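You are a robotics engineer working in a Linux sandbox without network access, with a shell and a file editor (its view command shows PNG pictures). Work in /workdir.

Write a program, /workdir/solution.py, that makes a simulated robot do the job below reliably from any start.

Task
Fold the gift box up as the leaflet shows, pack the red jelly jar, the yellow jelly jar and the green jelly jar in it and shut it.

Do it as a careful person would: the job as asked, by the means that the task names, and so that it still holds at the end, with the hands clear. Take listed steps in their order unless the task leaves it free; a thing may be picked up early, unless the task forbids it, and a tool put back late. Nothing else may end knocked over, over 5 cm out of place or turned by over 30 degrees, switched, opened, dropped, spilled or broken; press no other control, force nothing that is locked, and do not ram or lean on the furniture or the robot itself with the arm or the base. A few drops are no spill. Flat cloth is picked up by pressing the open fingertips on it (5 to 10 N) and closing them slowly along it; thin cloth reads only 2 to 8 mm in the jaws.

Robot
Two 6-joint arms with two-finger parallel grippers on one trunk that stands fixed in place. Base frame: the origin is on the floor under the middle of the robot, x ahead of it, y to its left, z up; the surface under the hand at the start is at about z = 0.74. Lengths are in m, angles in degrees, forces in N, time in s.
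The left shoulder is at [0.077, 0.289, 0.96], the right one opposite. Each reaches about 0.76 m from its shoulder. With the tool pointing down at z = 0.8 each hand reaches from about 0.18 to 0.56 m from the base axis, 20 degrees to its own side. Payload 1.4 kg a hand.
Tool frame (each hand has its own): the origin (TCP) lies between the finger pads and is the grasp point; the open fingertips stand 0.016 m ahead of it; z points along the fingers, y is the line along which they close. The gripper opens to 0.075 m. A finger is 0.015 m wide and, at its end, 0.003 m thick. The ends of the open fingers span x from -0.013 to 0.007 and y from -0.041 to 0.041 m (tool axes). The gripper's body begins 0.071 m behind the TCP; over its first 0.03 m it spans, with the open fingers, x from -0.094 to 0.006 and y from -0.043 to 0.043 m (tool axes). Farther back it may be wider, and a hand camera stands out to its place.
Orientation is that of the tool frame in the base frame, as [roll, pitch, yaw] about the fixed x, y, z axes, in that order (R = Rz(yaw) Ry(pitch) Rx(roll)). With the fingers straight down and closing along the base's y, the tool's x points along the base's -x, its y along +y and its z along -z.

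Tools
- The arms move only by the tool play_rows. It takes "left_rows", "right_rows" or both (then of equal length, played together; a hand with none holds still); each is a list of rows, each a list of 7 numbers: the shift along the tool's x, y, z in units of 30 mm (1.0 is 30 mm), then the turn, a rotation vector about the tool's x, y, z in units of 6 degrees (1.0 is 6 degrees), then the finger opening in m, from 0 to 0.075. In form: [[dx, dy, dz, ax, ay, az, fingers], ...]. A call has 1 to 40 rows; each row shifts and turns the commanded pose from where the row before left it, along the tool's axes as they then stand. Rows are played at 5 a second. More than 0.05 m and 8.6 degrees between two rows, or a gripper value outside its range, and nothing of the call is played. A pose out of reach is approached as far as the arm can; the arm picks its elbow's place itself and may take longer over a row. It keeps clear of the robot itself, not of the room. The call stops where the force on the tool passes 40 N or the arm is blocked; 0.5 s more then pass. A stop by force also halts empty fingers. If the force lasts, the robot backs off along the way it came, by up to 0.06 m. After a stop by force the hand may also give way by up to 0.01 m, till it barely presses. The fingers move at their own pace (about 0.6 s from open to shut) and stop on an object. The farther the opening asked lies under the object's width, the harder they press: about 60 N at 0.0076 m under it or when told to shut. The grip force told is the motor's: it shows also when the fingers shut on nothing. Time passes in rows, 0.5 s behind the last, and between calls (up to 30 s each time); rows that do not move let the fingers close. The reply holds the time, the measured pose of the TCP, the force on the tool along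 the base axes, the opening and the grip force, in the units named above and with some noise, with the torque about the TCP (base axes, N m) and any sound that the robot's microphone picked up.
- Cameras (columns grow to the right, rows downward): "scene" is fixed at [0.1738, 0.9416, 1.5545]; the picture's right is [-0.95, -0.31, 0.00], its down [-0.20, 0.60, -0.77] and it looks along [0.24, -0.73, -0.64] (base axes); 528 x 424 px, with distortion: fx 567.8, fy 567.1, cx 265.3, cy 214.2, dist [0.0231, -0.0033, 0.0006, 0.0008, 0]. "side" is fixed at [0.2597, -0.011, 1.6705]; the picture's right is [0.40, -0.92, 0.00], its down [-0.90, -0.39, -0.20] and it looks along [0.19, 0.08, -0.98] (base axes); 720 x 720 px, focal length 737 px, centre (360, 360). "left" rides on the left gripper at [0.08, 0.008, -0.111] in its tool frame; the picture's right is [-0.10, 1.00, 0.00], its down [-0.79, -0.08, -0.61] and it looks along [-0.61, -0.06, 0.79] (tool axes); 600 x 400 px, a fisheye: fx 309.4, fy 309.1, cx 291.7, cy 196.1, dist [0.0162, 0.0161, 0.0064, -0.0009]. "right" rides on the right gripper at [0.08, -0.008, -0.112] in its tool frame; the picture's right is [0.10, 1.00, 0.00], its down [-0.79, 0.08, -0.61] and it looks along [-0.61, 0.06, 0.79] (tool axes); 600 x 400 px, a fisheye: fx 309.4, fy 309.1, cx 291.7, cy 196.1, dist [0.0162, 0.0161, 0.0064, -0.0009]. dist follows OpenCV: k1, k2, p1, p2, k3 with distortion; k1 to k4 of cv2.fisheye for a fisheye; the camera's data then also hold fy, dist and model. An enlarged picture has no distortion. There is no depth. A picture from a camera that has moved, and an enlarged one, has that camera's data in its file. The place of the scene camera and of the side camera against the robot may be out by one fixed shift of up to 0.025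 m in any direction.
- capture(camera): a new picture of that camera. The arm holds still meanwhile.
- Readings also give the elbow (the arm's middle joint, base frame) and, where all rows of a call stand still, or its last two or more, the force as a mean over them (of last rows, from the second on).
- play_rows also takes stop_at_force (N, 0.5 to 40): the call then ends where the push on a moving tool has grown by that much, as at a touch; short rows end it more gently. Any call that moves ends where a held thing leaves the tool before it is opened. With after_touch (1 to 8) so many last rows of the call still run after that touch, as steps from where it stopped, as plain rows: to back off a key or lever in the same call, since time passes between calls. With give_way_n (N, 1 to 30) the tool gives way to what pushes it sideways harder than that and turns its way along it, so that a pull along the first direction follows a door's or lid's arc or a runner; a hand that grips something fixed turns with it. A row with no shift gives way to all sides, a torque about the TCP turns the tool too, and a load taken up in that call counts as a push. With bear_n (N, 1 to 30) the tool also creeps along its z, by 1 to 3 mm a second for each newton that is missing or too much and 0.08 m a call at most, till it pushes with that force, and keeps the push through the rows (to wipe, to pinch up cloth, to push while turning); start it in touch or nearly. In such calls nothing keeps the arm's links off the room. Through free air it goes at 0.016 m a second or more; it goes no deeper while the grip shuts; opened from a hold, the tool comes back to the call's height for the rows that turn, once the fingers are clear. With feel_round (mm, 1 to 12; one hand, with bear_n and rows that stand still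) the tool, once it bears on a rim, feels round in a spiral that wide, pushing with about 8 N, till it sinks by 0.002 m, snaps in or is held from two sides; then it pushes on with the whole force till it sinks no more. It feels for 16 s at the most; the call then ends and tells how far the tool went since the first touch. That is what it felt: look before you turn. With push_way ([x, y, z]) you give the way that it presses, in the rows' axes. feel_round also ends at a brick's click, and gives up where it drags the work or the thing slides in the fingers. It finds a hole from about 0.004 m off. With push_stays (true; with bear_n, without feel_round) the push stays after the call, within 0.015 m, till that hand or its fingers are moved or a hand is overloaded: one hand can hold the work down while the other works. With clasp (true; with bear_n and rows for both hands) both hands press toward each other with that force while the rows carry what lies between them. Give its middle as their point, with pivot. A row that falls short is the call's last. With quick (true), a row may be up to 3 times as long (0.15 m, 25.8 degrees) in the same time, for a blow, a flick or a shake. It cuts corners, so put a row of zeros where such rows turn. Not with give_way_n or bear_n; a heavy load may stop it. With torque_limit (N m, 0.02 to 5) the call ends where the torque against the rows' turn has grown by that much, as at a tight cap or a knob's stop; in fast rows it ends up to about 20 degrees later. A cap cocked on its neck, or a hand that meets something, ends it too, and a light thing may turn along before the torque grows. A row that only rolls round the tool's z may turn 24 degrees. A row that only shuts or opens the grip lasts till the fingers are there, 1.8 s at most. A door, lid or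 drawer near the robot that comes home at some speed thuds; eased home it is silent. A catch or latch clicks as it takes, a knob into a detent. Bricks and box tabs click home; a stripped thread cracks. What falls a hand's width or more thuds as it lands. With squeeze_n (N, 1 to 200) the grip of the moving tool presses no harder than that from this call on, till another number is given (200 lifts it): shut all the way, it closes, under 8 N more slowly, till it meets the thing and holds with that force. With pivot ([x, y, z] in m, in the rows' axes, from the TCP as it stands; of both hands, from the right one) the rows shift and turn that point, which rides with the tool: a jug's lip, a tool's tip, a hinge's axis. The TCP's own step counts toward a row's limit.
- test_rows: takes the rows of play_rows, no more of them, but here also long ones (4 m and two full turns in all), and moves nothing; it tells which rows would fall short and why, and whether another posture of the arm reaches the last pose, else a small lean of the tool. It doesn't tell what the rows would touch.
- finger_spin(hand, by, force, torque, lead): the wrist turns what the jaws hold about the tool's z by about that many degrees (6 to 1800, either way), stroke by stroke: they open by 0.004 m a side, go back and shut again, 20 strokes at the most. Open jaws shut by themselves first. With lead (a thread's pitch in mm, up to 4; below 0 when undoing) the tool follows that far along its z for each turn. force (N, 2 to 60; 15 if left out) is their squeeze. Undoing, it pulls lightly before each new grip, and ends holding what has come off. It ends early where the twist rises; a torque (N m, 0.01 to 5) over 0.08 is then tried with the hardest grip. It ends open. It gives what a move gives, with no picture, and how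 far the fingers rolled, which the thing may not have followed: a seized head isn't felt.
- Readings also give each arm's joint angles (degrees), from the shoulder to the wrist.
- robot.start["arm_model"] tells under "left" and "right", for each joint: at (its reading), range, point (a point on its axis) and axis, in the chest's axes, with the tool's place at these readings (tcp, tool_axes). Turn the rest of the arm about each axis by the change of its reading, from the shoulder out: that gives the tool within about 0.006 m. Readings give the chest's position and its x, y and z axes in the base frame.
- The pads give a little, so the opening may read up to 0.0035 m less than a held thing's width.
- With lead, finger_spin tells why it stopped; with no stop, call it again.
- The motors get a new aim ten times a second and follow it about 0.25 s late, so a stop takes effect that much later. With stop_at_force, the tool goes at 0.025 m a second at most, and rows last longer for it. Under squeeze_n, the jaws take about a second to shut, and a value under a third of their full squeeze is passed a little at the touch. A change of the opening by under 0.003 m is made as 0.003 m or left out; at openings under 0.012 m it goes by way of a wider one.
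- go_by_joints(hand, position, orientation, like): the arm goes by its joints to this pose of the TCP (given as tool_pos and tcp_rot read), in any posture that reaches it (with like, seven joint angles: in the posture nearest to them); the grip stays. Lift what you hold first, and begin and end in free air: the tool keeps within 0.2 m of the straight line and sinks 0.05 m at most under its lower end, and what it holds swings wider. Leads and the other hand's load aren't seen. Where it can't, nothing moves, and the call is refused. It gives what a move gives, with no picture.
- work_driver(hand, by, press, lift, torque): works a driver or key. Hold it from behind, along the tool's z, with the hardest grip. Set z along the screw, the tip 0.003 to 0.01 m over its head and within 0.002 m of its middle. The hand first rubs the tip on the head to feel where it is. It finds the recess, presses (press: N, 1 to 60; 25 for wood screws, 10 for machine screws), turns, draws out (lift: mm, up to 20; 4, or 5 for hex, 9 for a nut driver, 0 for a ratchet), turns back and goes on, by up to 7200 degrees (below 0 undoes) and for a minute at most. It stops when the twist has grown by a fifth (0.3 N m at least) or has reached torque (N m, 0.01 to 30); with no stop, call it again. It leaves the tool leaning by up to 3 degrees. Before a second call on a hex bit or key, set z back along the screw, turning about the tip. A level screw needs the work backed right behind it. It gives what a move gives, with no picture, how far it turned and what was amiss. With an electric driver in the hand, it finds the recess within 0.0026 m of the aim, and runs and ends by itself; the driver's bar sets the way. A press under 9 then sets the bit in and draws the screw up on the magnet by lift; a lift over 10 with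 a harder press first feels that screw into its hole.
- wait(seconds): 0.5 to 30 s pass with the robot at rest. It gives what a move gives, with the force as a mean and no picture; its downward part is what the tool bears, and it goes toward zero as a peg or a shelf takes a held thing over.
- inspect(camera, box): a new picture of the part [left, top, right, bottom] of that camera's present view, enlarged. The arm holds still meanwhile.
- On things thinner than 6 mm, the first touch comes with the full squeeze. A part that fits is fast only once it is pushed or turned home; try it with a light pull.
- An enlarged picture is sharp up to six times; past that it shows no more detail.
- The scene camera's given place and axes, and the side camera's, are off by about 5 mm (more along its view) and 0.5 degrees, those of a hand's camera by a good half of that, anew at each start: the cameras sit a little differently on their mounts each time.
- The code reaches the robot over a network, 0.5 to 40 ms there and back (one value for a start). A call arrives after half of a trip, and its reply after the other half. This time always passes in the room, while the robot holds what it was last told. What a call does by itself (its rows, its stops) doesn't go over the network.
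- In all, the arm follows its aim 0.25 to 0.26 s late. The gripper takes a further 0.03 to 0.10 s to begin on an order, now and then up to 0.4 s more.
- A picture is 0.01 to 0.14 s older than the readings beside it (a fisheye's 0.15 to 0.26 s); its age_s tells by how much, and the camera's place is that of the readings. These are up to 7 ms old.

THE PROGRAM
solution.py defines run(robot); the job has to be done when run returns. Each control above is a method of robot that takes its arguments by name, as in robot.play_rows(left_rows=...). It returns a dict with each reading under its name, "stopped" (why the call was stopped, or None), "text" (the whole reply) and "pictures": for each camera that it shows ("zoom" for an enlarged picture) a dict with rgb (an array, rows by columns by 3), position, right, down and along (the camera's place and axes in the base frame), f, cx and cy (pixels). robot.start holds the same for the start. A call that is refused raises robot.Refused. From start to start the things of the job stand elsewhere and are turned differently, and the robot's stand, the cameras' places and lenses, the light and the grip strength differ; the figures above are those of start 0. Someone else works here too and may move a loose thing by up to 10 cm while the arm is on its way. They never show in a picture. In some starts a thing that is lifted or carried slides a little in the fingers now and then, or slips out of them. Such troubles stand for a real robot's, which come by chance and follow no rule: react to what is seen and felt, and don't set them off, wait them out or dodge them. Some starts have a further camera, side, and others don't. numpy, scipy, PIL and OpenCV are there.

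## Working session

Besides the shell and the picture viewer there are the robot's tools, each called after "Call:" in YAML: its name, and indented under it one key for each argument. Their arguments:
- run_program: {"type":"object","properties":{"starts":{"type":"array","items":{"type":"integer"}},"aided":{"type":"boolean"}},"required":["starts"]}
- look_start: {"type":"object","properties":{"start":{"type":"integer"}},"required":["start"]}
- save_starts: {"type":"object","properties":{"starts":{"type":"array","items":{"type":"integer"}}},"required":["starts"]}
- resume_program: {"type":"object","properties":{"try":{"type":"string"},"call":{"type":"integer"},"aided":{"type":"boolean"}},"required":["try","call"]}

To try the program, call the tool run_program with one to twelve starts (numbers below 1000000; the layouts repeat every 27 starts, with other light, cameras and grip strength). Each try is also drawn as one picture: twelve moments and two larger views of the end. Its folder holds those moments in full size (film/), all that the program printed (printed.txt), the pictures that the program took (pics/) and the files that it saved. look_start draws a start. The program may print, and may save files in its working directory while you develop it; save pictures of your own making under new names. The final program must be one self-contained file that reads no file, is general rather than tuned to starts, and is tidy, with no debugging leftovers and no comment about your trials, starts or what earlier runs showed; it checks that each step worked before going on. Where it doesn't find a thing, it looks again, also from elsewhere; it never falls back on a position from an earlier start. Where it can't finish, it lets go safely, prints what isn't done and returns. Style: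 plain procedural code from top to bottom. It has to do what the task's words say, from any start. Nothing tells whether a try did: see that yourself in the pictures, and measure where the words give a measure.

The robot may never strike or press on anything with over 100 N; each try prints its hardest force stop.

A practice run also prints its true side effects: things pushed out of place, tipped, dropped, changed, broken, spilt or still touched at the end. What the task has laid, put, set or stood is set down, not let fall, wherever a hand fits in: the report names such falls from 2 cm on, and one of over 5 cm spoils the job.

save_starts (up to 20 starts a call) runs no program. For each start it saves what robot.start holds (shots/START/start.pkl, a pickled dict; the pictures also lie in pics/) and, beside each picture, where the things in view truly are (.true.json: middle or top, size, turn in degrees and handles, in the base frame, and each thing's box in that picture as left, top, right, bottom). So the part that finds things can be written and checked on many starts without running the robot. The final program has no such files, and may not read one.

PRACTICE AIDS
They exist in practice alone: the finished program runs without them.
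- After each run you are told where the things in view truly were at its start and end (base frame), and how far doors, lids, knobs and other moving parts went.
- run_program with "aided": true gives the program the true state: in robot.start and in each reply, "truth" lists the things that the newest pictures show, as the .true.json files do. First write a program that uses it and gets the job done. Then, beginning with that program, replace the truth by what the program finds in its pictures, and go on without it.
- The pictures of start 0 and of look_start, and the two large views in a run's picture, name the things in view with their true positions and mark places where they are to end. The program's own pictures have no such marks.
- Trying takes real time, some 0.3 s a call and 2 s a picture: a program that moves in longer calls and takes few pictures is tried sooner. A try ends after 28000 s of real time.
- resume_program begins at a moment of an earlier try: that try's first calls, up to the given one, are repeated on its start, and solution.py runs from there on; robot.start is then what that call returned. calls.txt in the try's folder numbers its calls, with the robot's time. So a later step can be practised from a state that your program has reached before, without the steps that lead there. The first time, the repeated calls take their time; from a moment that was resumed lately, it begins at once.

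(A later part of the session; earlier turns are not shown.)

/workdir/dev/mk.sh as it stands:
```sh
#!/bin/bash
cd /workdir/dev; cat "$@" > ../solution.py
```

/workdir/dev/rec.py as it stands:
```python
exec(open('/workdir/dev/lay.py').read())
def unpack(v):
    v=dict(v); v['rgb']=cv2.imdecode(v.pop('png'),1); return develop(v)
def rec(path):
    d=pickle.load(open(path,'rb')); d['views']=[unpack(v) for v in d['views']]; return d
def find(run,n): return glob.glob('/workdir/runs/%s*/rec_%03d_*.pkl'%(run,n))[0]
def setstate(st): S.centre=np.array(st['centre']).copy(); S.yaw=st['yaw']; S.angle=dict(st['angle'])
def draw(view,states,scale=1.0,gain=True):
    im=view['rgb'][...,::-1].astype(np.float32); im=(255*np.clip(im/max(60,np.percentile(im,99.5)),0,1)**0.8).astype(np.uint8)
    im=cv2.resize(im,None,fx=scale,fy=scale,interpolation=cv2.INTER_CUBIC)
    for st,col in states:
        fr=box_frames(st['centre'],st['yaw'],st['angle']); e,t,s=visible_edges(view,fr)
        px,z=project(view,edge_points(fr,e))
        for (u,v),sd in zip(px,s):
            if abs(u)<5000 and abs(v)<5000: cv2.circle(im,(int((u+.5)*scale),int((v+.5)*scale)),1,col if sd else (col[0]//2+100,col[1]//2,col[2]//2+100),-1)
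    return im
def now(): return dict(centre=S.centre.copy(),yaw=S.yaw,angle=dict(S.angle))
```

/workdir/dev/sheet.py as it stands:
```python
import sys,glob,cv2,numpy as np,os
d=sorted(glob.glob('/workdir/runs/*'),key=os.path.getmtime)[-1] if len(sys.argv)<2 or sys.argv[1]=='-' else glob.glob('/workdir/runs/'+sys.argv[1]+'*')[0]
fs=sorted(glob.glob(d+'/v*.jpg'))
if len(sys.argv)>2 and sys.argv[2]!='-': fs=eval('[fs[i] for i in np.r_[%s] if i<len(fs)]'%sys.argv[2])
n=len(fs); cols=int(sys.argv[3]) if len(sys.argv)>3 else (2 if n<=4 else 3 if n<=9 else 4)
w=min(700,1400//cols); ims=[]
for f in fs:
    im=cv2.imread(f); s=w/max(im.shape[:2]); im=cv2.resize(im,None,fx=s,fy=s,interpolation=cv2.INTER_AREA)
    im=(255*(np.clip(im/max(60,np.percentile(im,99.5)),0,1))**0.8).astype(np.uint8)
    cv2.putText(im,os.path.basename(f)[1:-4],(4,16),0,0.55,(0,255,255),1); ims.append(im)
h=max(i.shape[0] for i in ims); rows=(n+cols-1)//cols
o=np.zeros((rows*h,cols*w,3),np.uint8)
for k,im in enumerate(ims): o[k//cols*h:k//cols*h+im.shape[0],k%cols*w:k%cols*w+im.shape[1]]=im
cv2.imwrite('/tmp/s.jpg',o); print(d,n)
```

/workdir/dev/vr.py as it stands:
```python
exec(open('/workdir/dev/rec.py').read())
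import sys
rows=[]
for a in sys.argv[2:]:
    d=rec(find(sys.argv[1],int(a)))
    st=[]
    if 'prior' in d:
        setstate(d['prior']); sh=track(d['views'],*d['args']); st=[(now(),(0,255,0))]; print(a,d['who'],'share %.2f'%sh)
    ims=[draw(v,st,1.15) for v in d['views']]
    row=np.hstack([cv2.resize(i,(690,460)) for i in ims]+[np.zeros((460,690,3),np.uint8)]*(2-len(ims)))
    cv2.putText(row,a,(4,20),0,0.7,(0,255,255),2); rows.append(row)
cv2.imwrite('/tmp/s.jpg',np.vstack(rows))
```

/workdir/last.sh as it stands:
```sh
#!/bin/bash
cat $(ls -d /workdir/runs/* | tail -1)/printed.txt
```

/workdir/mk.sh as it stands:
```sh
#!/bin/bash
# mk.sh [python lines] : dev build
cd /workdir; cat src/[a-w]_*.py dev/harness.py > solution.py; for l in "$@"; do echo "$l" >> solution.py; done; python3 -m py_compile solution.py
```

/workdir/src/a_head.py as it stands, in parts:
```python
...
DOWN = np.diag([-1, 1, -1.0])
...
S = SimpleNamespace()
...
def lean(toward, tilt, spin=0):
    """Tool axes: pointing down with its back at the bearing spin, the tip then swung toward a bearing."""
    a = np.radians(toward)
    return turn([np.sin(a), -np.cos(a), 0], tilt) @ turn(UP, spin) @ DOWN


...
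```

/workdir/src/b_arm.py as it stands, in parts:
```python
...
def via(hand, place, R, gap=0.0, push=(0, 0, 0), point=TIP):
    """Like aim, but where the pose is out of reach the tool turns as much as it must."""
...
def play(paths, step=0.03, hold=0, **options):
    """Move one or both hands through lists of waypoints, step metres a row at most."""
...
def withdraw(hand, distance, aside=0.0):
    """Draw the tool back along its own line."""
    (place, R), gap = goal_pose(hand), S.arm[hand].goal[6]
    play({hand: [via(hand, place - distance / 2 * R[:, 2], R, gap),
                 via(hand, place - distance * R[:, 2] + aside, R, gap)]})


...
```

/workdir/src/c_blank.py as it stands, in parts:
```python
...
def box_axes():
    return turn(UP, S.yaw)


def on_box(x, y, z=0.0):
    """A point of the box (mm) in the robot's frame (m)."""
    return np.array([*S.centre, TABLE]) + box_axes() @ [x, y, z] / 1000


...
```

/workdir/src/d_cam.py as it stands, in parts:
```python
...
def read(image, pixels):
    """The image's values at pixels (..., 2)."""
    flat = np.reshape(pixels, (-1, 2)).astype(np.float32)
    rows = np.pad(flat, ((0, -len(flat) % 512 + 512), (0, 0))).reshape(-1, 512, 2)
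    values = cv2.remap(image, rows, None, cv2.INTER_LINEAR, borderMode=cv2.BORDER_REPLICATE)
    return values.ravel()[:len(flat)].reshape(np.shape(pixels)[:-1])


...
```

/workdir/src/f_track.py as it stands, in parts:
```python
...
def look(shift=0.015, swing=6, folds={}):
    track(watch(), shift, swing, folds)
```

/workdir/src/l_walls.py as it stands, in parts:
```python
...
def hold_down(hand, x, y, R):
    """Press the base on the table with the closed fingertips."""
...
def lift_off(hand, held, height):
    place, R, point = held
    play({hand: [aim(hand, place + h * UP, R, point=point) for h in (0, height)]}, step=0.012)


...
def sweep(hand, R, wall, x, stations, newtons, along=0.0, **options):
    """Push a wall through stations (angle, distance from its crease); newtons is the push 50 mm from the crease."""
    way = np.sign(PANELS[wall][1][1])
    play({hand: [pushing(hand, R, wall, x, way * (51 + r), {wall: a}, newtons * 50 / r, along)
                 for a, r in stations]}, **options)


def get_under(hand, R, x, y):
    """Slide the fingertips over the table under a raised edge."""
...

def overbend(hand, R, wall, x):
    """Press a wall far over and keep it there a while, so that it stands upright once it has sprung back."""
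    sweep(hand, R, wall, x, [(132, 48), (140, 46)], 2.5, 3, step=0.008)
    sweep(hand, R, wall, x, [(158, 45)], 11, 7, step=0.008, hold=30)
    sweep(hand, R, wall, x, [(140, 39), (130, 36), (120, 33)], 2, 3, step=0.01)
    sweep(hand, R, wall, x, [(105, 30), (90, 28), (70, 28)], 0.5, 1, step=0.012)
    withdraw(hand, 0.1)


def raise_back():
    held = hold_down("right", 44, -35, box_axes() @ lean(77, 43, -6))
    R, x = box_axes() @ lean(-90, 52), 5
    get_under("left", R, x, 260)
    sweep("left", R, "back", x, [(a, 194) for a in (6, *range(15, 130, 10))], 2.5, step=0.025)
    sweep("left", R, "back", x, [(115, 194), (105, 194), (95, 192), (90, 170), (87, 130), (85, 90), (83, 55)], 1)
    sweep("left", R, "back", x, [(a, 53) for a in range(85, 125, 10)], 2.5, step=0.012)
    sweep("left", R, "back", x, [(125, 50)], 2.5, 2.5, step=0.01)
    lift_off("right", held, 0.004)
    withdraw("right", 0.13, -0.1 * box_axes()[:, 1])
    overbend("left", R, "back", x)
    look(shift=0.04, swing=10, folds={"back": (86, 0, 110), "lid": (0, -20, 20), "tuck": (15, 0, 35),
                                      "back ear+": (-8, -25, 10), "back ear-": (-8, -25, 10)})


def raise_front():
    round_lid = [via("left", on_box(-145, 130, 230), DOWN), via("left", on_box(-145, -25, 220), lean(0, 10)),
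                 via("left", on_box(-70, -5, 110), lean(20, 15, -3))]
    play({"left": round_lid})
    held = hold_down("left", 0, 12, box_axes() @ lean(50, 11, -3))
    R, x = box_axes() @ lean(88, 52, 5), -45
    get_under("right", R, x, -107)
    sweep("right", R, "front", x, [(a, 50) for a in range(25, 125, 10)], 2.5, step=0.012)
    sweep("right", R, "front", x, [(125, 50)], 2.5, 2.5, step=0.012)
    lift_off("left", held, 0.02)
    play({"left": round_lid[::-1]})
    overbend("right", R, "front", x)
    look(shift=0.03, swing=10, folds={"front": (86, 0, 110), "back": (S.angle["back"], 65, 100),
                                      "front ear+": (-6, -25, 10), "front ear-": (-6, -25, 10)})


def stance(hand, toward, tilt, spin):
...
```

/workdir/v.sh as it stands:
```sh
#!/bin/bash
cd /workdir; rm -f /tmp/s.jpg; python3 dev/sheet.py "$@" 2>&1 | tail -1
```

```bash
cd /workdir; sed -n 1,8p dev/lib2.py; cat dev/t6.py | cut -c1-220; ./mk.sh "CFG.trace='side'; CFG.pics=True; CFG.stop=lambda: S.angle['back']>50 and S.records>=24"
```

```text
def arc(hand,R,wall,x,pairs,F=0,along=0):
    s=1 if wall=='back' else -1
    return [pushing(hand,R,wall,x,s*(51+r),{wall:a},F*50/r,along) for a,r in pairs]
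def get_under(hand,R,x,y):
    pt=corner(R,-UP); s=np.sign(y); P=on_box(x,y+s*10,0)
    hover({hand:(P,R,pt)}); P1=land(hand,P,R,pt)
    play({hand:[aim(hand,P1+0.002*UP,R,point=pt),aim(hand,P1+0.002*UP-0.022*s*box_axes()[:,1],R,point=pt)]},step=0.008)
def overbend(hand,R,wall,x,top=158):
def arc(hand,R,wall,x,pairs,F=0,along=0):
    s=1 if wall=='back' else -1
    return [pushing(hand,R,wall,x,s*(51+r),{wall:a},F*50/r,along) for a,r in pairs]
def get_under(hand,R,x,y):
    pt=corner(R,-UP); s=np.sign(y); P=on_box(x,y+s*10,0)
    hover({hand:(P,R,pt)}); P1=land(hand,P,R,pt)
    play({hand:[aim(hand,P1+0.002*UP,R,point=pt),aim(hand,P1+0.002*UP-0.022*s*box_axes()[:,1],R,point=pt)]},step=0.008)
def overbend(hand,R,wall,x,top=158):
    A=lambda *a,**k:{hand:arc(hand,R,wall,x,*a,**k)}
    play(A([(132,48),(140,46)],2.5,3),step=0.008)
    play(A([(top,45)],11,7),step=0.008); st(hand,'top'); T('top')
    play(A([(140,39),(130,36),(120,33)],2,3),step=0.01)
    play(A([(105,30),(90,28),(70,28)],0.5,1),step=0.012)
    p,_=goal_pose(hand); move(hand,p-0.1*R[:,2]); T('out')
def stance(hand,a,t,s):
    if hand=='right': a,s=180-a,180-s
    return box_axes()@lean(a,t,s)
def hold_front(hand):
    R=stance(hand,0,38,0); P=on_panel('front',[-SIDE[hand]*58,-89,0])[0]
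    hover({hand:(P+0.03*UP,R,TIP)},0.04,0.05); move(hand,P,step=0.015); grip(hand,0,hold=5,squeeze_n=50); st(hand,'gripped'); T('gripped')
    p,R=goal_pose(hand); S.hold=(hand,in_box(p),box_axes().T@R)
def carry(centre,yaw):
    hand,p,R=S.hold; c0,y0=S.centre,S.yaw; swing=wrap(yaw-y0); way=[]
    for t in np.linspace(0,1,2+int(abs(swing)/12)):
        S.centre,S.yaw=c0+(centre-c0)*t,y0+swing*t
        way.append(aim(hand,on_box(*p)+0.003*UP,box_axes()@R))
    way.append(aim(hand,on_box(*p),box_axes()@R,push=-2*UP))
    play({hand:way},step=0.02)
def run(robot):
    at=begin(robot)
    for h in HANDS: S.arm[h].range=np.radians(S.robot.r.start['arm_model'][h]['range'])[LIVE]+[0.03,-0.03] if 'arm_model' in robot.start else S.arm[h].range+[0.03,-0.03]*np.array(at=='back')
    if at=='back':
        R=lean(88,52,5); x=-45
        Rh=lean(50,11,-3); door=lambda:[via('left',np.array([0.28,0.2,0.97]),DOWN),via('left',np.array([0.28,S.centre[1]-0.01,0.96]),lean(0,10)),via('left',on_box(-70,-5,110),lean(20,15,-3))]
        play({'left':door()}); T('over')
        held=hold_down('left',0,12,Rh,16); T('held')
        get_under('right',R,x,-107)
        play({'right':arc('right',R,'front',x,[(a,50) for a in range(25,125,10)],2.5)+arc('right',R,'front',x,[(125,50)],2.5,2.5)},step=0.012); T('125')
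        P,Rh,pt=held; play({'left':[aim('left',P,Rh,point=pt),aim('left',P+0.02*UP,Rh,point=pt)]},step=0.012); play({'left':door()[:0:-1]}); T('alone')
        overbend('right',R,'front',x); park('right')
        mark('front'); at='front'
    if at=='front':
        hold_front('left'); T('hold',1,(0,0,50),0.2,'scene')
        carry(np.array([0.42,0.03]),-90); T('O2',1,(0,0,50),0.2,'side'); st('left')
        mark('O2')
    end()
```

Call:
resume_program:
  try: "058_start19"
  call: 188
  aided: true

```text
start 19: the program ran to its end; ended at 338 s after 102 calls; force stops 0; side effects: none; picture: runs/059_start19/film.png
truly, at the start (base frame, m): gift box middle [0.478, 0.036, 0.741], turned -84.0 degrees; red jelly jar middle [0.467, -0.251, 0.761], turned 82.0 degrees; gift box inside top [0.482, 0.036, 0.742], turned -84.0 degrees; yellow jelly jar middle [0.615, -0.329, 0.761], turned 88.0 degrees; green jelly jar middle [0.62, -0.232, 0.761], turned -156.0 degrees; gift box front wall middle [0.399, 0.027, 0.741], turned to 0.0 degrees (shut 90.0, open 0.0); gift box left front ear middle [0.389, 0.138, 0.741], turned to -0.0 degrees (shut 90.0, open 0.0); gift box right inner wall middle [0.497, -0.145, 0.741], turned to -0.0 degrees (shut 90.0, open 0.0); gift box right front ear middle [0.411, -0.083, 0.741], turned to -0.0 degrees (shut 90.0, open 0.0); gift box right wall top middle [0.493, -0.115, 0.741], turned to -0.0 degrees (shut 90.0, open 0.0); gift box right outer wall middle [0.49, -0.084, 0.741], turned to -0.0 degrees (shut 90.0, open 0.0); gift box left outer wall middle [0.466, 0.155, 0.741], turned to -0.0 degrees (shut 90.0, open 0.0); gift box left wall top middle [0.462, 0.186, 0.741], turned to -0.0 degrees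 (shut 90.0, open 0.0); gift box left inner wall middle [0.459, 0.216, 0.741], turned to -0.0 degrees (shut 90.0, open 0.0); gift box right back ear middle [0.567, -0.066, 0.741], turned to 0.0 degrees (shut 90.0, open 0.0); gift box back wall middle [0.558, 0.044, 0.741], turned to -0.0 degrees (shut 90.0, open 0.0)
truly, at the end (base frame, m): gift box middle [0.501, 0.215, 0.741], turned -5.0 degrees; red jelly jar middle [0.578, -0.122, 0.761], turned 94.0 degrees; gift box inside top [0.502, 0.219, 0.742], turned -5.0 degrees; yellow jelly jar middle [0.615, -0.329, 0.761], turned 88.0 degrees; green jelly jar middle [0.62, -0.232, 0.761], turned -156.0 degrees; gift box left lid wing middle [0.401, 0.26, 0.849], turned to 0.9 degrees (shut 90.0, open 0.0); gift box left back ear middle [0.399, 0.283, 0.769], turned to -30.0 degrees (shut 90.0, open 0.0); gift box tuck flap middle [0.503, 0.234, 0.921], turned to 15.8 degrees (shut 90.0, open 0.0); gift box left inner wall middle [0.32, 0.231, 0.741], turned to -0.0 degrees (shut 90.0, open 0.0); gift box left wall top middle [0.35, 0.228, 0.741], turned to -0.0 degrees (shut 90.0, open 0.0); gift box lid middle [0.504, 0.252, 0.848], turned to 1.5 degrees (shut 90.0, open 0.0); gift box left outer wall middle [0.382, 0.225, 0.741], turned to 0.0 degrees (shut 90.0, open 0.0); gift box back wall middle [0.505, 0.262, 0.77], turned to 96.7 degrees (shut 90.0, open 0.0); gift box left front ear middle [0.384, 0.147, 0.747], turned to 0.0 degrees (shut 90.0, open 0.0); gift box right lid wing middle [0.608, 0.242, 0.849], turned to 0.6 degrees (shut 90.0, open 0.0); cross bar middle [0.508, 0.639, 0.748], turned 0.0 degrees
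truly, parts that move: gift box front wall turns from 90 (shut) to 0 (open) degrees: 0 at the start, 0 to 13.1 on the way, 13.1 at the end; gift box left front ear turns from 90 (shut) to 0 (open) degrees: -0 at the start, -0 to -0 on the way, 0 at the end; gift box right inner wall turns from 90 (shut) to 0 (open) degrees: -0 at the start, -0 to -0 on the way, -0 at the end; gift box right front ear turns from 90 (shut) to 0 (open) degrees: -0 at the start, -0 to 0.3 on the way, 0.2 at the end; gift box right wall top turns from 90 (shut) to 0 (open) degrees: -0 at the start, -0 to -0 on the way, 0 at the end; gift box right outer wall turns from 90 (shut) to 0 (open) degrees: -0 at the start, -0 to 0.1 on the way, 0 at the end; gift box left outer wall turns from 90 (shut) to 0 (open) degrees: -0 at the start, -2.1 to 0.2 on the way, 0 at the end; gift box left wall top turns from 90 (shut) to 0 (open) degrees: -0 at the start, -0 to -0 on the way, -0 at the end
. -0.] o0.7
      overbend:1018/withdraw:252  | c [412.  50.] -2.9 l F[ 1. -1. -1.] o0.7
      look:681/watch:674  | c [412.  50.] -3.0 l F[-1.  1. -0.] o0.7 r F[0. 0. 0.] o0.0
      watch:676/park:306  | c [412.  50.] -3.0 l F[-1. -1. -0.] o0.7 r F[0. 1. 1.] o0.0
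#23 raise_back  | c [412.  50.] -3.0 | err [ 2.2 -0.7] 0.3  sh 0.49
      @239 t289
      raise_walls:1509/raise_front:1039 bk=92 lid=4 tuck=32 | c [417.  58.] -3.1 l F[-2. -1.  4.] o0.7
      hold_down:978/hover:272 bk=126 tuck=18 outer-=-0 | c [500. 174.] 1.8 l F[-3.  3.  1.] o0.7
      hold_down:978/hover:273 bk=144 | c [513. 214.] -4.8 TILT 4 l F[-1. -0.  1.] o0.7
      hold_down:979/land:283 bk=147 | c [513. 216.] -4.4 TILT 2 l F[-1.  0.  1.] o0.5
      hold_down:979/land:283  | c [513. 216.] -4.4 TILT 2 l F[ 1. -1.  6.] o0.5
      raise_front:1040/hold_down:980  | c [513. 216.] -4.6 TILT 2 l F[ 1. -1. 20.] o0.2
      get_under:1006/hover:272  | c [513. 216.] -4.6 TILT 2 r F[-1. -1.  1.] o0.0
      get_under:1006/hover:273  | c [513. 216.] -4.6 TILT 2 r F[ 0. -0.  1.] o0.0
      get_under:1007/land:283  | c [513. 216.] -4.6 TILT 2 r F[1. 0. 0.] o0.0
      get_under:1007/land:283  | c [513. 216.] -4.6 TILT 2 r F[-1.  0.  1.] o0.0
      get_under:1007/land:283  | c [513. 216.] -4.6 TILT 2 r F[-1. -0.  2.] o0.0
      get_under:1007/land:283  | c [513. 216.] -4.6 TILT 2 r F[-1. -3.  5.] o0.0
      raise_front:1042/get_under:1009  | c [513. 216.] -4.6 TILT 2 r F[ 0. -1. -0.] o0.0
      raise_front:1043/sweep:999  | c [513. 216.] -4.6 TILT 2 r F[-1. -1.  1.] o0.0
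      raise_front:1044/sweep:999  | c [513. 216.] -4.6 TILT 2 r F[-1.  0.  1.] o0.0
      raise_front:1045/lift_off:986 bk=136 | c [513. 212.] -6.1 TILT 10 l F[ 0. -0. -1.] o0.7
      raise_walls:1509/raise_front:1046 bk=97 lid=2 tuck=16 | c [514. 217.] -4.7 l F[ 1. -1. -0.] o0.7
      overbend:1014/sweep:999  | c [514. 217.] -4.7 r F[-1. -1.  0.] o0.0
      overbend:1015/sweep:999  | c [514. 217.] -4.7 r F[  0. -10.  14.] o0.0
      overbend:1016/sweep:999  | c [514. 217.] -4.7 r F[ 1.  0. -1.] o0.0
      overbend:1017/sweep:999  | c [514. 217.] -4.7 r F[-0.  0. -1.] o0.0
      overbend:1018/withdraw:252  | c [514. 217.] -4.7 r F[ 0.  0. -2.] o0.0
      look:681/watch:674  | c [514. 217.] -4.7 l F[1. 0. 1.] o0.7 r F[ 0. -0. -1.] o0.0
      watch:676/park:306  | c [514. 217.] -4.7 l F[-1. -1. -1.] o0.7 r F[ 0. -0.  1.] o0.0
#24 raise_front  | c [514. 217.] -4.7 | err [ -75.2 -145.2] 8.6 fr-10 frE--4 sh 0.07
    FIXED POSE
      @290 t338
```

```bash
cd /workdir; ./last.sh | head -32 | cut -c1-150; ./v.sh - 10:12,14:20,23:27
```

```text
resumed 058_start19_188 237.4_259.0_391.5_996.4_248.2_-395.3_994.0 237.4_259.0_391.2_996.1_248.2_-395.4_993.7
      hold_down:978/hover:272  | c [412.  48.] -2.6 r F[-0. -0.  1.] o0.0
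      hold_down:978/hover:273  | c [412.  48.] -2.6 r F[0. 1. 2.] o0.0
      hold_down:979/land:283  | c [412.  48.] -2.6 r F[-1. -0.  0.] o0.0
      hold_down:979/land:283  | c [412.  48.] -2.5 r F[-1.  0.  0.] o0.0
      hold_down:979/land:283  | c [413.  49.] -2.3 r F[-0. -0.  1.] o0.0
      raise_back:1022/hold_down:980  | c [413.  50.] -2.2 r F[ 2. -0. 17.] o0.0
      get_under:1006/hover:272  | c [413.  50.] -2.2 l F[ 0. -0.  0.] o0.7
      get_under:1006/hover:273  | c [413.  50.] -2.2 l F[ 1.  1. -0.] o0.7
      get_under:1007/land:283  | c [413.  50.] -2.2 l F[-1. -0.  1.] o0.5
      get_under:1007/land:283  | c [413.  50.] -2.3 l F[-2.  1.  3.] o0.5
      raise_back:1024/get_under:1009 lid=2 tuck=20 | c [413.  50.] -2.3 l F[0. 3. 0.] o0.5
      raise_back:1025/sweep:999 bk=115 lid=10 | c [413.  50.] -2.3 l F[-1. -0.  1.] o0.5
      raise_back:1026/sweep:999 bk=88 lid=1 tuck=15 | c [413.  50.] -2.3 l F[-0.  1.  1.] o0.5
      raise_back:1027/sweep:999 bk=118 | c [413.  49.] -2.3 l F[-1.  1.  1.] o0.7
      raise_back:1028/sweep:999 bk=129 | c [413.  50.] -2.2 l F[-1.  0.  2.] o0.7
      raise_back:1029/lift_off:986  | c [413.  49.] -2.1 r F[ 1.  1. -1.] o0.0
      raise_back:1030/withdraw:252  | c [413.  49.] -2.3 r F[-1. -1. -1.] o0.0
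      overbend:1014/sweep:999 bk=141 outer-=-2 | c [413.  49.] -2.1 l F[-0.  1.  3.] o0.5
      overbend:1015/sweep:999 bk=162 bkE+=-62 bkE-=-62 | c [412.  47.] -1.9 l F[ 0. -2. 10.] o0.0
      overbend:1016/sweep:999 bk=127 bkE+=-30 bkE-=-30 | c [411.  51.] -2.7 l F[-2. -1.  1.] o0.7
      overbend:1017/sweep:999 bk=97 | c [412.  50.] -2.8 l F[-0.  0. -0.] o0.7
      overbend:1018/withdraw:252  | c [412.  50.] -2.9 l F[ 1. -1. -1.] o0.7
      look:681/watch:674  | c [412.  50.] -3.0 l F[-1.  1. -0.] o0.7 r F[0. 0. 0.] o0.0
      watch:676/park:306  | c [412.  50.] -3.0 l F[-1. -1. -0.] o0.7 r F[0. 1. 1.] o0.0
#23 raise_back  | c [412.  50.] -3.0 | err [ 2.2 -0.7] 0.3  sh 0.49
      @239 t289
      raise_walls:1509/raise_front:1039 bk=92 lid=4 tuck=32 | c [417.  58.] -3.1 l F[-2. -1.  4.] o0.7
      hold_down:978/hover:272 bk=126 tuck=18 outer-=-0 | c [500. 174.] 1.8 l F[-3.  3.  1.] o0.7
      hold_down:978/hover:273 bk=144 | c [513. 214.] -4.8 TILT 4 l F[-1. -0.  1.] o0.7
      hold_down:979/land:283 bk=147 | c [513. 216.] -4.4 TILT 2 l F[-1.  0.  1.] o0.5
      hold_down:979/land:283  | c [513. 216.] -4.4 TILT 2 l F[ 1. -1.  6.] o0.5
/workdir/runs/059_start19 12
```

View /tmp/s.jpg

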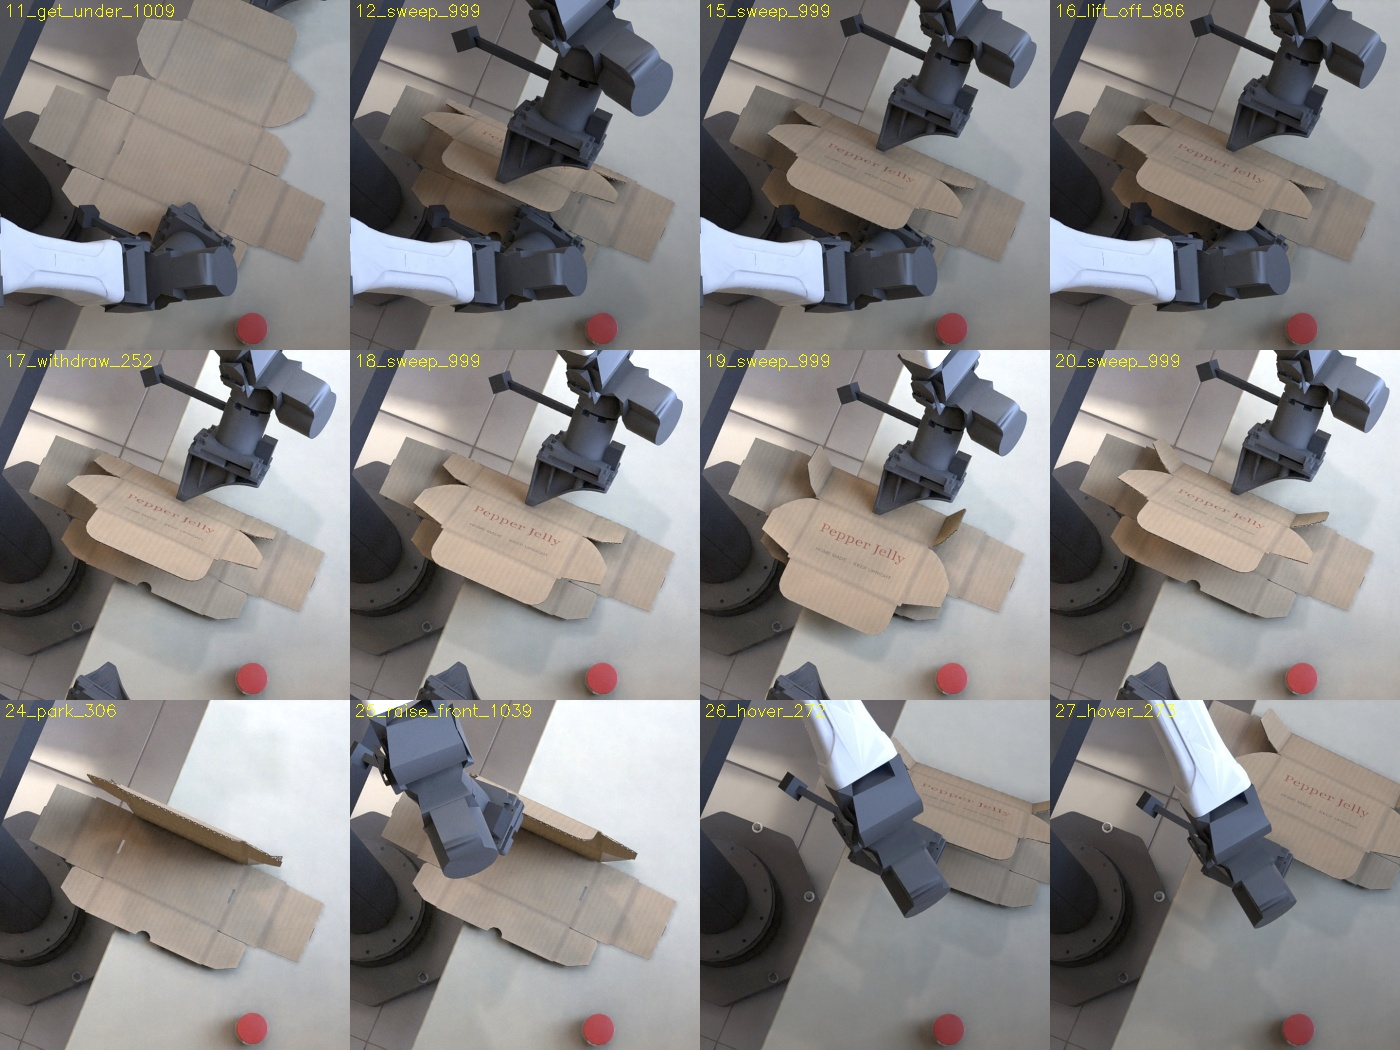

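```bash
cd /workdir; python3 - <<'E'
p='src/l_walls.py'; s=open(p).read()
old=s[s.index("def overbend"):s.index("def stance")]
new='''def overbend(hand, R, wall, x):
    """Press a wall far over and keep it there a while, so that it stands upright once it has sprung back."""
    top = 146 if S.angle[wall] < 55 else 152
    sweep(hand, R, wall, x, [(132, 48), (140, 46)], 2.5, 3, step=0.008)
    sweep(hand, R, wall, x, [(top, 45)], top - 141, 4, step=0.008, hold=50)
    sweep(hand, R, wall, x, [(140, 39), (130, 36), (120, 33)], 2, 3, step=0.01)
    sweep(hand, R, wall, x, [(105, 30), (90, 28), (70, 28)], 0.5, 1, step=0.012)
    withdraw(hand, 0.1)


def raise_back():
    held = hold_down("right", 44, -35, box_axes() @ lean(77, 43, -6))
    R, x, start = box_axes() @ lean(-90, 52), 5, S.angle["back"] - 8
    if start < 6:
        get_under("left", R, x, 260)
    else:
        sweep("left", R, "back", x, [(start, 250), (start, 194)], 0)
    sweep("left", R, "back", x, [(a, 194) for a in (6, *range(15, 130, 10)) if a > start], 2.5, step=0.025)
    sweep("left", R, "back", x, [(115, 194), (105, 194), (95, 192), (90, 170), (87, 130), (85, 90), (83, 55)], 1)
    sweep("left", R, "back", x, [(a, 53) for a in range(85, 125, 10)], 2.5, step=0.012)
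    sweep("left", R, "back", x, [(125, 50)], 2.5, 2.5, step=0.01)
    lift_off("right", held, 0.004)
    withdraw("right", 0.13, -0.1 * box_axes()[:, 1])
    overbend("left", R, "back", x)
    look(shift=0.04, swing=10, folds={"back": (86, 0, 110), "lid": (0, -20, 20), "tuck": (15, 0, 35),
                                      "back ear+": (0, -36, 12), "back ear-": (0, -36, 12)})


def raise_front():
    round_lid = [via("left", on_box(-155, 130, 230), DOWN), via("left", on_box(-155, -35, 220), lean(0, 10)),
                 via("left", on_box(-70, -15, 95), lean(30, 15, -3))]
    play({"left": round_lid})
    held = hold_down("left", 0, 10, box_axes() @ lean(50, 11, -3))
    R, x = box_axes() @ lean(88, 52, 5), -45
    get_under("right", R, x, -107)
    sweep("right", R, "front", x, [(a, 50) for a in range(25, 125, 10)], 2.5, step=0.012)
    sweep("right", R, "front", x, [(125, 50)], 2.5, 2.5, step=0.012)
    lift_off("left", held, 0.04)
    play({"left": round_lid[::-1]})
    overbend("right", R, "front", x)
    look(shift=0.03, swing=10, folds={"front": (86, 0, 110), "back": (S.angle["back"], 65, 100),
                                      "front ear+": (0, -36, 12), "front ear-": (0, -36, 12)})


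'''
s=s.replace(old,new); open(p,'w').write(s)
E
./mk.sh
```

```text
(no output)
```

Call:
resume_program:
  try: "058_start19"
  call: 188
  aided: true

```text
start 19: the program ran to its end; ended at 410 s after 101 calls; force stops 0; side effects: none; picture: runs/060_start19/film.png
truly, at the start (base frame, m): gift box middle [0.478, 0.036, 0.741], turned -84.0 degrees; red jelly jar middle [0.467, -0.251, 0.761], turned 82.0 degrees; gift box inside top [0.482, 0.036, 0.742], turned -84.0 degrees; yellow jelly jar middle [0.615, -0.329, 0.761], turned 88.0 degrees; green jelly jar middle [0.62, -0.232, 0.761], turned -156.0 degrees; gift box front wall middle [0.399, 0.027, 0.741], turned to 0.0 degrees (shut 90.0, open 0.0); gift box left front ear middle [0.389, 0.138, 0.741], turned to -0.0 degrees (shut 90.0, open 0.0); gift box right inner wall middle [0.497, -0.145, 0.741], turned to -0.0 degrees (shut 90.0, open 0.0); gift box right front ear middle [0.411, -0.083, 0.741], turned to -0.0 degrees (shut 90.0, open 0.0); gift box right wall top middle [0.493, -0.115, 0.741], turned to -0.0 degrees (shut 90.0, open 0.0); gift box right outer wall middle [0.49, -0.084, 0.741], turned to -0.0 degrees (shut 90.0, open 0.0); gift box left outer wall middle [0.466, 0.155, 0.741], turned to -0.0 degrees (shut 90.0, open 0.0); gift box left wall top middle [0.462, 0.186, 0.741], turned to -0.0 degrees (shut 90.0, open 0.0); gift box left inner wall middle [0.459, 0.216, 0.741], turned to -0.0 degrees (shut 90.0, open 0.0); gift box right back ear middle [0.567, -0.066, 0.741], turned to 0.0 degrees (shut 90.0, open 0.0); gift box back wall middle [0.558, 0.044, 0.741], turned to -0.0 degrees (shut 90.0, open 0.0)
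truly, at the end (base frame, m): gift box middle [0.398, 0.075, 0.741], turned -16.0 degrees; red jelly jar middle [0.578, -0.122, 0.761], turned 94.0 degrees; gift box inside top [0.399, 0.079, 0.742], turned -16.0 degrees; yellow jelly jar middle [0.615, -0.329, 0.761], turned 88.0 degrees; green jelly jar middle [0.62, -0.232, 0.761], turned -156.0 degrees; gift box left lid wing middle [0.321, 0.184, 0.845], turned to 0.8 degrees (shut 90.0, open 0.0); gift box tuck flap middle [0.425, 0.172, 0.917], turned to 13.5 degrees (shut 90.0, open 0.0); gift box lid middle [0.421, 0.156, 0.844], turned to -0.8 degrees (shut 90.0, open 0.0); gift box left back ear middle [0.308, 0.164, 0.766], turned to -5.8 degrees (shut 90.0, open 0.0); gift box left inner wall middle [0.223, 0.125, 0.739], turned to -0.0 degrees (shut 90.0, open 0.0); gift box left wall top middle [0.252, 0.117, 0.74], turned to -0.0 degrees (shut 90.0, open 0.0); gift box back wall middle [0.414, 0.133, 0.769], turned to 72.8 degrees (shut 90.0, open 0.0); gift box left outer wall middle [0.282, 0.108, 0.74], turned to -1.0 degrees (shut 90.0, open 0.0); gift box right lid wing middle [0.521, 0.127, 0.845], turned to 0.6 degrees (shut 90.0, open 0.0); gift box left front ear middle [0.274, 0.043, 0.764], turned to 0.0 degrees (shut 90.0, open 0.0); cross bar middle [0.508, 0.639, 0.748], turned 0.0 degrees
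truly, parts that move: gift box front wall turns from 90 (shut) to 0 (open) degrees: 0 at the start, 0 to 118.3 on the way, 58.4 at the end; gift box left front ear turns from 90 (shut) to 0 (open) degrees: -0 at the start, -0 to -0 on the way, 0 at the end; gift box right inner wall turns from 90 (shut) to 0 (open) degrees: -0 at the start, -0 to -0 on the way, -0 at the end; gift box right front ear turns from 90 (shut) to 0 (open) degrees: -0 at the start, -0 to 0.3 on the way, 0.2 at the end; gift box right wall top turns from 90 (shut) to 0 (open) degrees: -0 at the start, -0 to -0 on the way, 0 at the end; gift box right outer wall turns from 90 (shut) to 0 (open) degrees: -0 at the start, -0 to 0.3 on the way, 0.2 at the end; gift box left outer wall turns from 90 (shut) to 0 (open) degrees: -0 at the start, -2.2 to -0 on the way, -1 at the end; gift box left wall top turns from 90 (shut) to 0 (open) degrees: -0 at the start, -0 to -0 on the way, -0 at the end
resumed 058_start19_188 237.4_259.0_391.5_996.4_248.2_-395.3_994.0 237.4_259.0_391.2_996.1_248.2_-395.4_993.7
#23 raise_back bk=88 tuck=15 bkE-=-6 outer-=-2 | c [413.  46.] -2.2 | err [ 1.8 -0.3] 0.3 bkE+-7 sh 0.44
      @216 t291
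#24 raise_front fr=59 bk=86 | c [421.  88.] -15.5 | err [1.6 0.3] 0.2 fr-8 bkE+-7 sh 0.52
      @244 t342
Trying again, as the right hand finds nothing to press on.
#25 until bk=73 | c [416.  83.] -15.7 | err [ 0.9 -0.6] 0.1 fr-3 tuck+14 bkE+-7 sh 0.45
      @265 t374
Trying again, as the right hand finds nothing to press on.
#26 until  | c [411.  77.] -15.6 | err [1.2 1.2] 0.2 fr-4 tuck+17 bkE+-7 sh 0.46
      @286 t406
NOT DONE: the front wall does not stand ['run', 'raise_walls', 'until']
{'fr': 58, 'bk': 73, 'lid': -1, 'tuck': 14, 'frE+': 0, 'bkE+': 0, 'wing+': 1, 'outer+': 0, 'top+': 0, 'inner+': 0, 'frE-': 0, 'bkE-': -6, 'wing-': 1, 'outer-': -1, 'top-': 0, 'inner-': 0}
cpu 7 real 97
```

```bash
cd /workdir; ./mk.sh "CFG.trace='side'; CFG.pics=True; CFG.stop=lambda: True"; python3 dev/vr.py 060 24 25; cp /tmp/s.jpg /tmp/s2.jpg
```

```text
24 raise_front share 0.52
25 until share 0.45
```

Call:
resume_program:
  try: "060_start19"
  call: 216
  aided: true

```text
start 19: the program ran to its end; ended at 343 s after 50 calls; force stops 0; side effects: none; picture: runs/061_start19/film.png
truly, at the start (base frame, m): gift box middle [0.478, 0.036, 0.741], turned -84.0 degrees; red jelly jar middle [0.467, -0.251, 0.761], turned 82.0 degrees; gift box inside top [0.482, 0.036, 0.742], turned -84.0 degrees; yellow jelly jar middle [0.615, -0.329, 0.761], turned 88.0 degrees; green jelly jar middle [0.62, -0.232, 0.761], turned -156.0 degrees; gift box front wall middle [0.399, 0.027, 0.741], turned to 0.0 degrees (shut 90.0, open 0.0); gift box left front ear middle [0.389, 0.138, 0.741], turned to -0.0 degrees (shut 90.0, open 0.0); gift box right inner wall middle [0.497, -0.145, 0.741], turned to -0.0 degrees (shut 90.0, open 0.0); gift box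 right front ear middle [0.411, -0.083, 0.741], turned to -0.0 degrees (shut 90.0, open 0.0); gift box right wall top middle [0.493, -0.115, 0.741], turned to -0.0 degrees (shut 90.0, open 0.0); gift box right outer wall middle [0.49, -0.084, 0.741], turned to -0.0 degrees (shut 90.0, open 0.0); gift box left outer wall middle [0.466, 0.155, 0.741], turned to -0.0 degrees (shut 90.0, open 0.0); gift box left wall top middle [0.462, 0.186, 0.741], turned to -0.0 degrees (shut 90.0, open 0.0); gift box left inner wall middle [0.459, 0.216, 0.741], turned to -0.0 degrees (shut 90.0, open 0.0); gift box right back ear middle [0.567, -0.066, 0.741], turned to 0.0 degrees (shut 90.0, open 0.0); gift box back wall middle [0.558, 0.044, 0.741], turned to -0.0 degrees (shut 90.0, open 0.0)
truly, at the end (base frame, m): gift box middle [0.407, 0.085, 0.741], turned -16.0 degrees; red jelly jar middle [0.578, -0.122, 0.761], turned 94.0 degrees; gift box inside top [0.408, 0.089, 0.742], turned -16.0 degrees; yellow jelly jar middle [0.615, -0.329, 0.761], turned 88.0 degrees; green jelly jar middle [0.62, -0.232, 0.761], turned -156.0 degrees; gift box left lid wing middle [0.324, 0.171, 0.85], turned to 0.9 degrees (shut 90.0, open 0.0); gift box tuck flap middle [0.423, 0.141, 0.924], turned to 14.6 degrees (shut 90.0, open 0.0); gift box left back ear middle [0.316, 0.169, 0.768], turned to -5.9 degrees (shut 90.0, open 0.0); gift box lid middle [0.424, 0.142, 0.849], turned to 0.2 degrees (shut 90.0, open 0.0); gift box left inner wall middle [0.232, 0.135, 0.739], turned to -0.0 degrees (shut 90.0, open 0.0); gift box left wall top middle [0.262, 0.127, 0.74], turned to -0.0 degrees (shut 90.0, open 0.0); gift box left outer wall middle [0.292, 0.118, 0.74], turned to -1.4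 degrees (shut 90.0, open 0.0); gift box back wall middle [0.422, 0.136, 0.77], turned to 85.6 degrees (shut 90.0, open 0.0); gift box left front ear middle [0.283, 0.054, 0.765], turned to 0.0 degrees (shut 90.0, open 0.0); gift box right lid wing middle [0.523, 0.113, 0.85], turned to 0.6 degrees (shut 90.0, open 0.0); cross bar middle [0.508, 0.639, 0.748], turned 0.0 degrees
truly, parts that move: gift box front wall turns from 90 (shut) to 0 (open) degrees: 0 at the start, 0 to 120 on the way, 60.1 at the end; gift box left front ear turns from 90 (shut) to 0 (open) degrees: -0 at the start, -0 to -0 on the way, 0 at the end; gift box right inner wall turns from 90 (shut) to 0 (open) degrees: -0 at the start, -0 to -0 on the way, -0 at the end; gift box right front ear turns from 90 (shut) to 0 (open) degrees: -0 at the start, -0 to 0.3 on the way, 0.2 at the end; gift box right wall top turns from 90 (shut) to 0 (open) degrees: -0 at the start, -0 to -0 on the way, 0 at the end; gift box right outer wall turns from 90 (shut) to 0 (open) degrees: -0 at the start, -0 to 0.1 on the way, -0 at the end; gift box left outer wall turns from 90 (shut) to 0 (open) degrees: -0 at the start, -2.2 to -0 on the way, -1.4 at the end; gift box left wall top turns from 90 (shut) to 0 (open) degrees: -0 at the start, -0 to -0 on the way, -0 at the end
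resumed 060_start19_216 291.1_257.9_390.5_994.1_247.4_-396.7_995.6 291.1_257.9_390.4_994.1_247.2_-396.7_995.1
      raise_walls:1513/raise_front:1043  | c [413.  46.] -2.2 l F[-1.  1.  1.] o0.7
      hold_down:978/hover:272 bkE+=-6 | c [413.  46.] -2.0 l F[-2.  1. -0.] o0.7
      hold_down:978/hover:273  | c [413.  46.] -2.0 l F[-0. -1.  0.] o0.7
      hold_down:979/land:283  | c [412.  46.] -1.9 l F[ 0. -0.  4.] o0.5
      raise_front:1044/hold_down:980  | c [412.  46.] -1.9 l F[ 1. -0. 19.] o0.5
      get_under:1006/hover:272  | c [412.  46.] -1.9 r F[0. 1. 0.] o0.0
      get_under:1006/hover:273  | c [412.  46.] -1.9 r F[1. 0. 0.] o0.0
      get_under:1007/land:283  | c [412.  46.] -1.9 r F[-2. -0.  1.] o0.0
      get_under:1007/land:283  | c [412.  46.] -1.9 r F[-0. -0. -1.] o0.0
      get_under:1007/land:283  | c [412.  47.] -1.9 r F[0. 0. 2.] o0.0
      get_under:1007/land:283  | c [412.  47.] -1.9 r F[-0. -4.  6.] o0.0
      raise_front:1046/get_under:1009 fr=17 | c [413.  48.] -2.5 r F[-1. -7.  6.] o0.0
      raise_front:1047/sweep:999 fr=110 | c [413.  49.] -2.6 r F[-1. -2.  1.] o0.0
      raise_front:1048/sweep:999 fr=120 | c [413.  49.] -2.5 r F[-1. -1.  2.] o0.0
      raise_front:1049/lift_off:986 fr=64 bk=86 | c [420.  85.] -15.4 l F[ 1. -0. -0.] o0.7
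      raise_walls:1513/raise_front:1050  | c [420.  86.] -15.7 l F[ 2. -1.  0.] o0.7
      overbend:1015/sweep:999 fr=60 | c [420.  87.] -15.8 r F[-1. -0.  0.] o0.0
      overbend:1016/sweep:999  | c [420.  87.] -15.8 r F[0. 0. 0.] o0.0
      overbend:1017/sweep:999  | c [420.  87.] -15.8 r F[ 1. -0.  0.] o0.0
      overbend:1018/sweep:999  | c [420.  87.] -15.8 r F[ 1.  0. -1.] o0.0
      overbend:1019/withdraw:252  | c [420.  87.] -15.9 r F[ 1. -1. -0.] o0.0
      look:681/watch:674  | c [420.  87.] -15.9 l F[ 1. -1.  0.] o0.7 r F[-0. -1.  0.] o0.0
      watch:676/park:306  | c [420.  87.] -15.9 l F[1. 1. 0.] o0.7 r F[-0.  0.  1.] o0.0
#24 raise_front  | c [420.  87.] -15.9 | err [1.3 0.9] 0.3  sh 0.52
      @266 t342
```

```bash
cd /workdir; ./v.sh - 0:3,4,6,8:10,10:17
```

```text
/workdir/runs/061_start19 14
```

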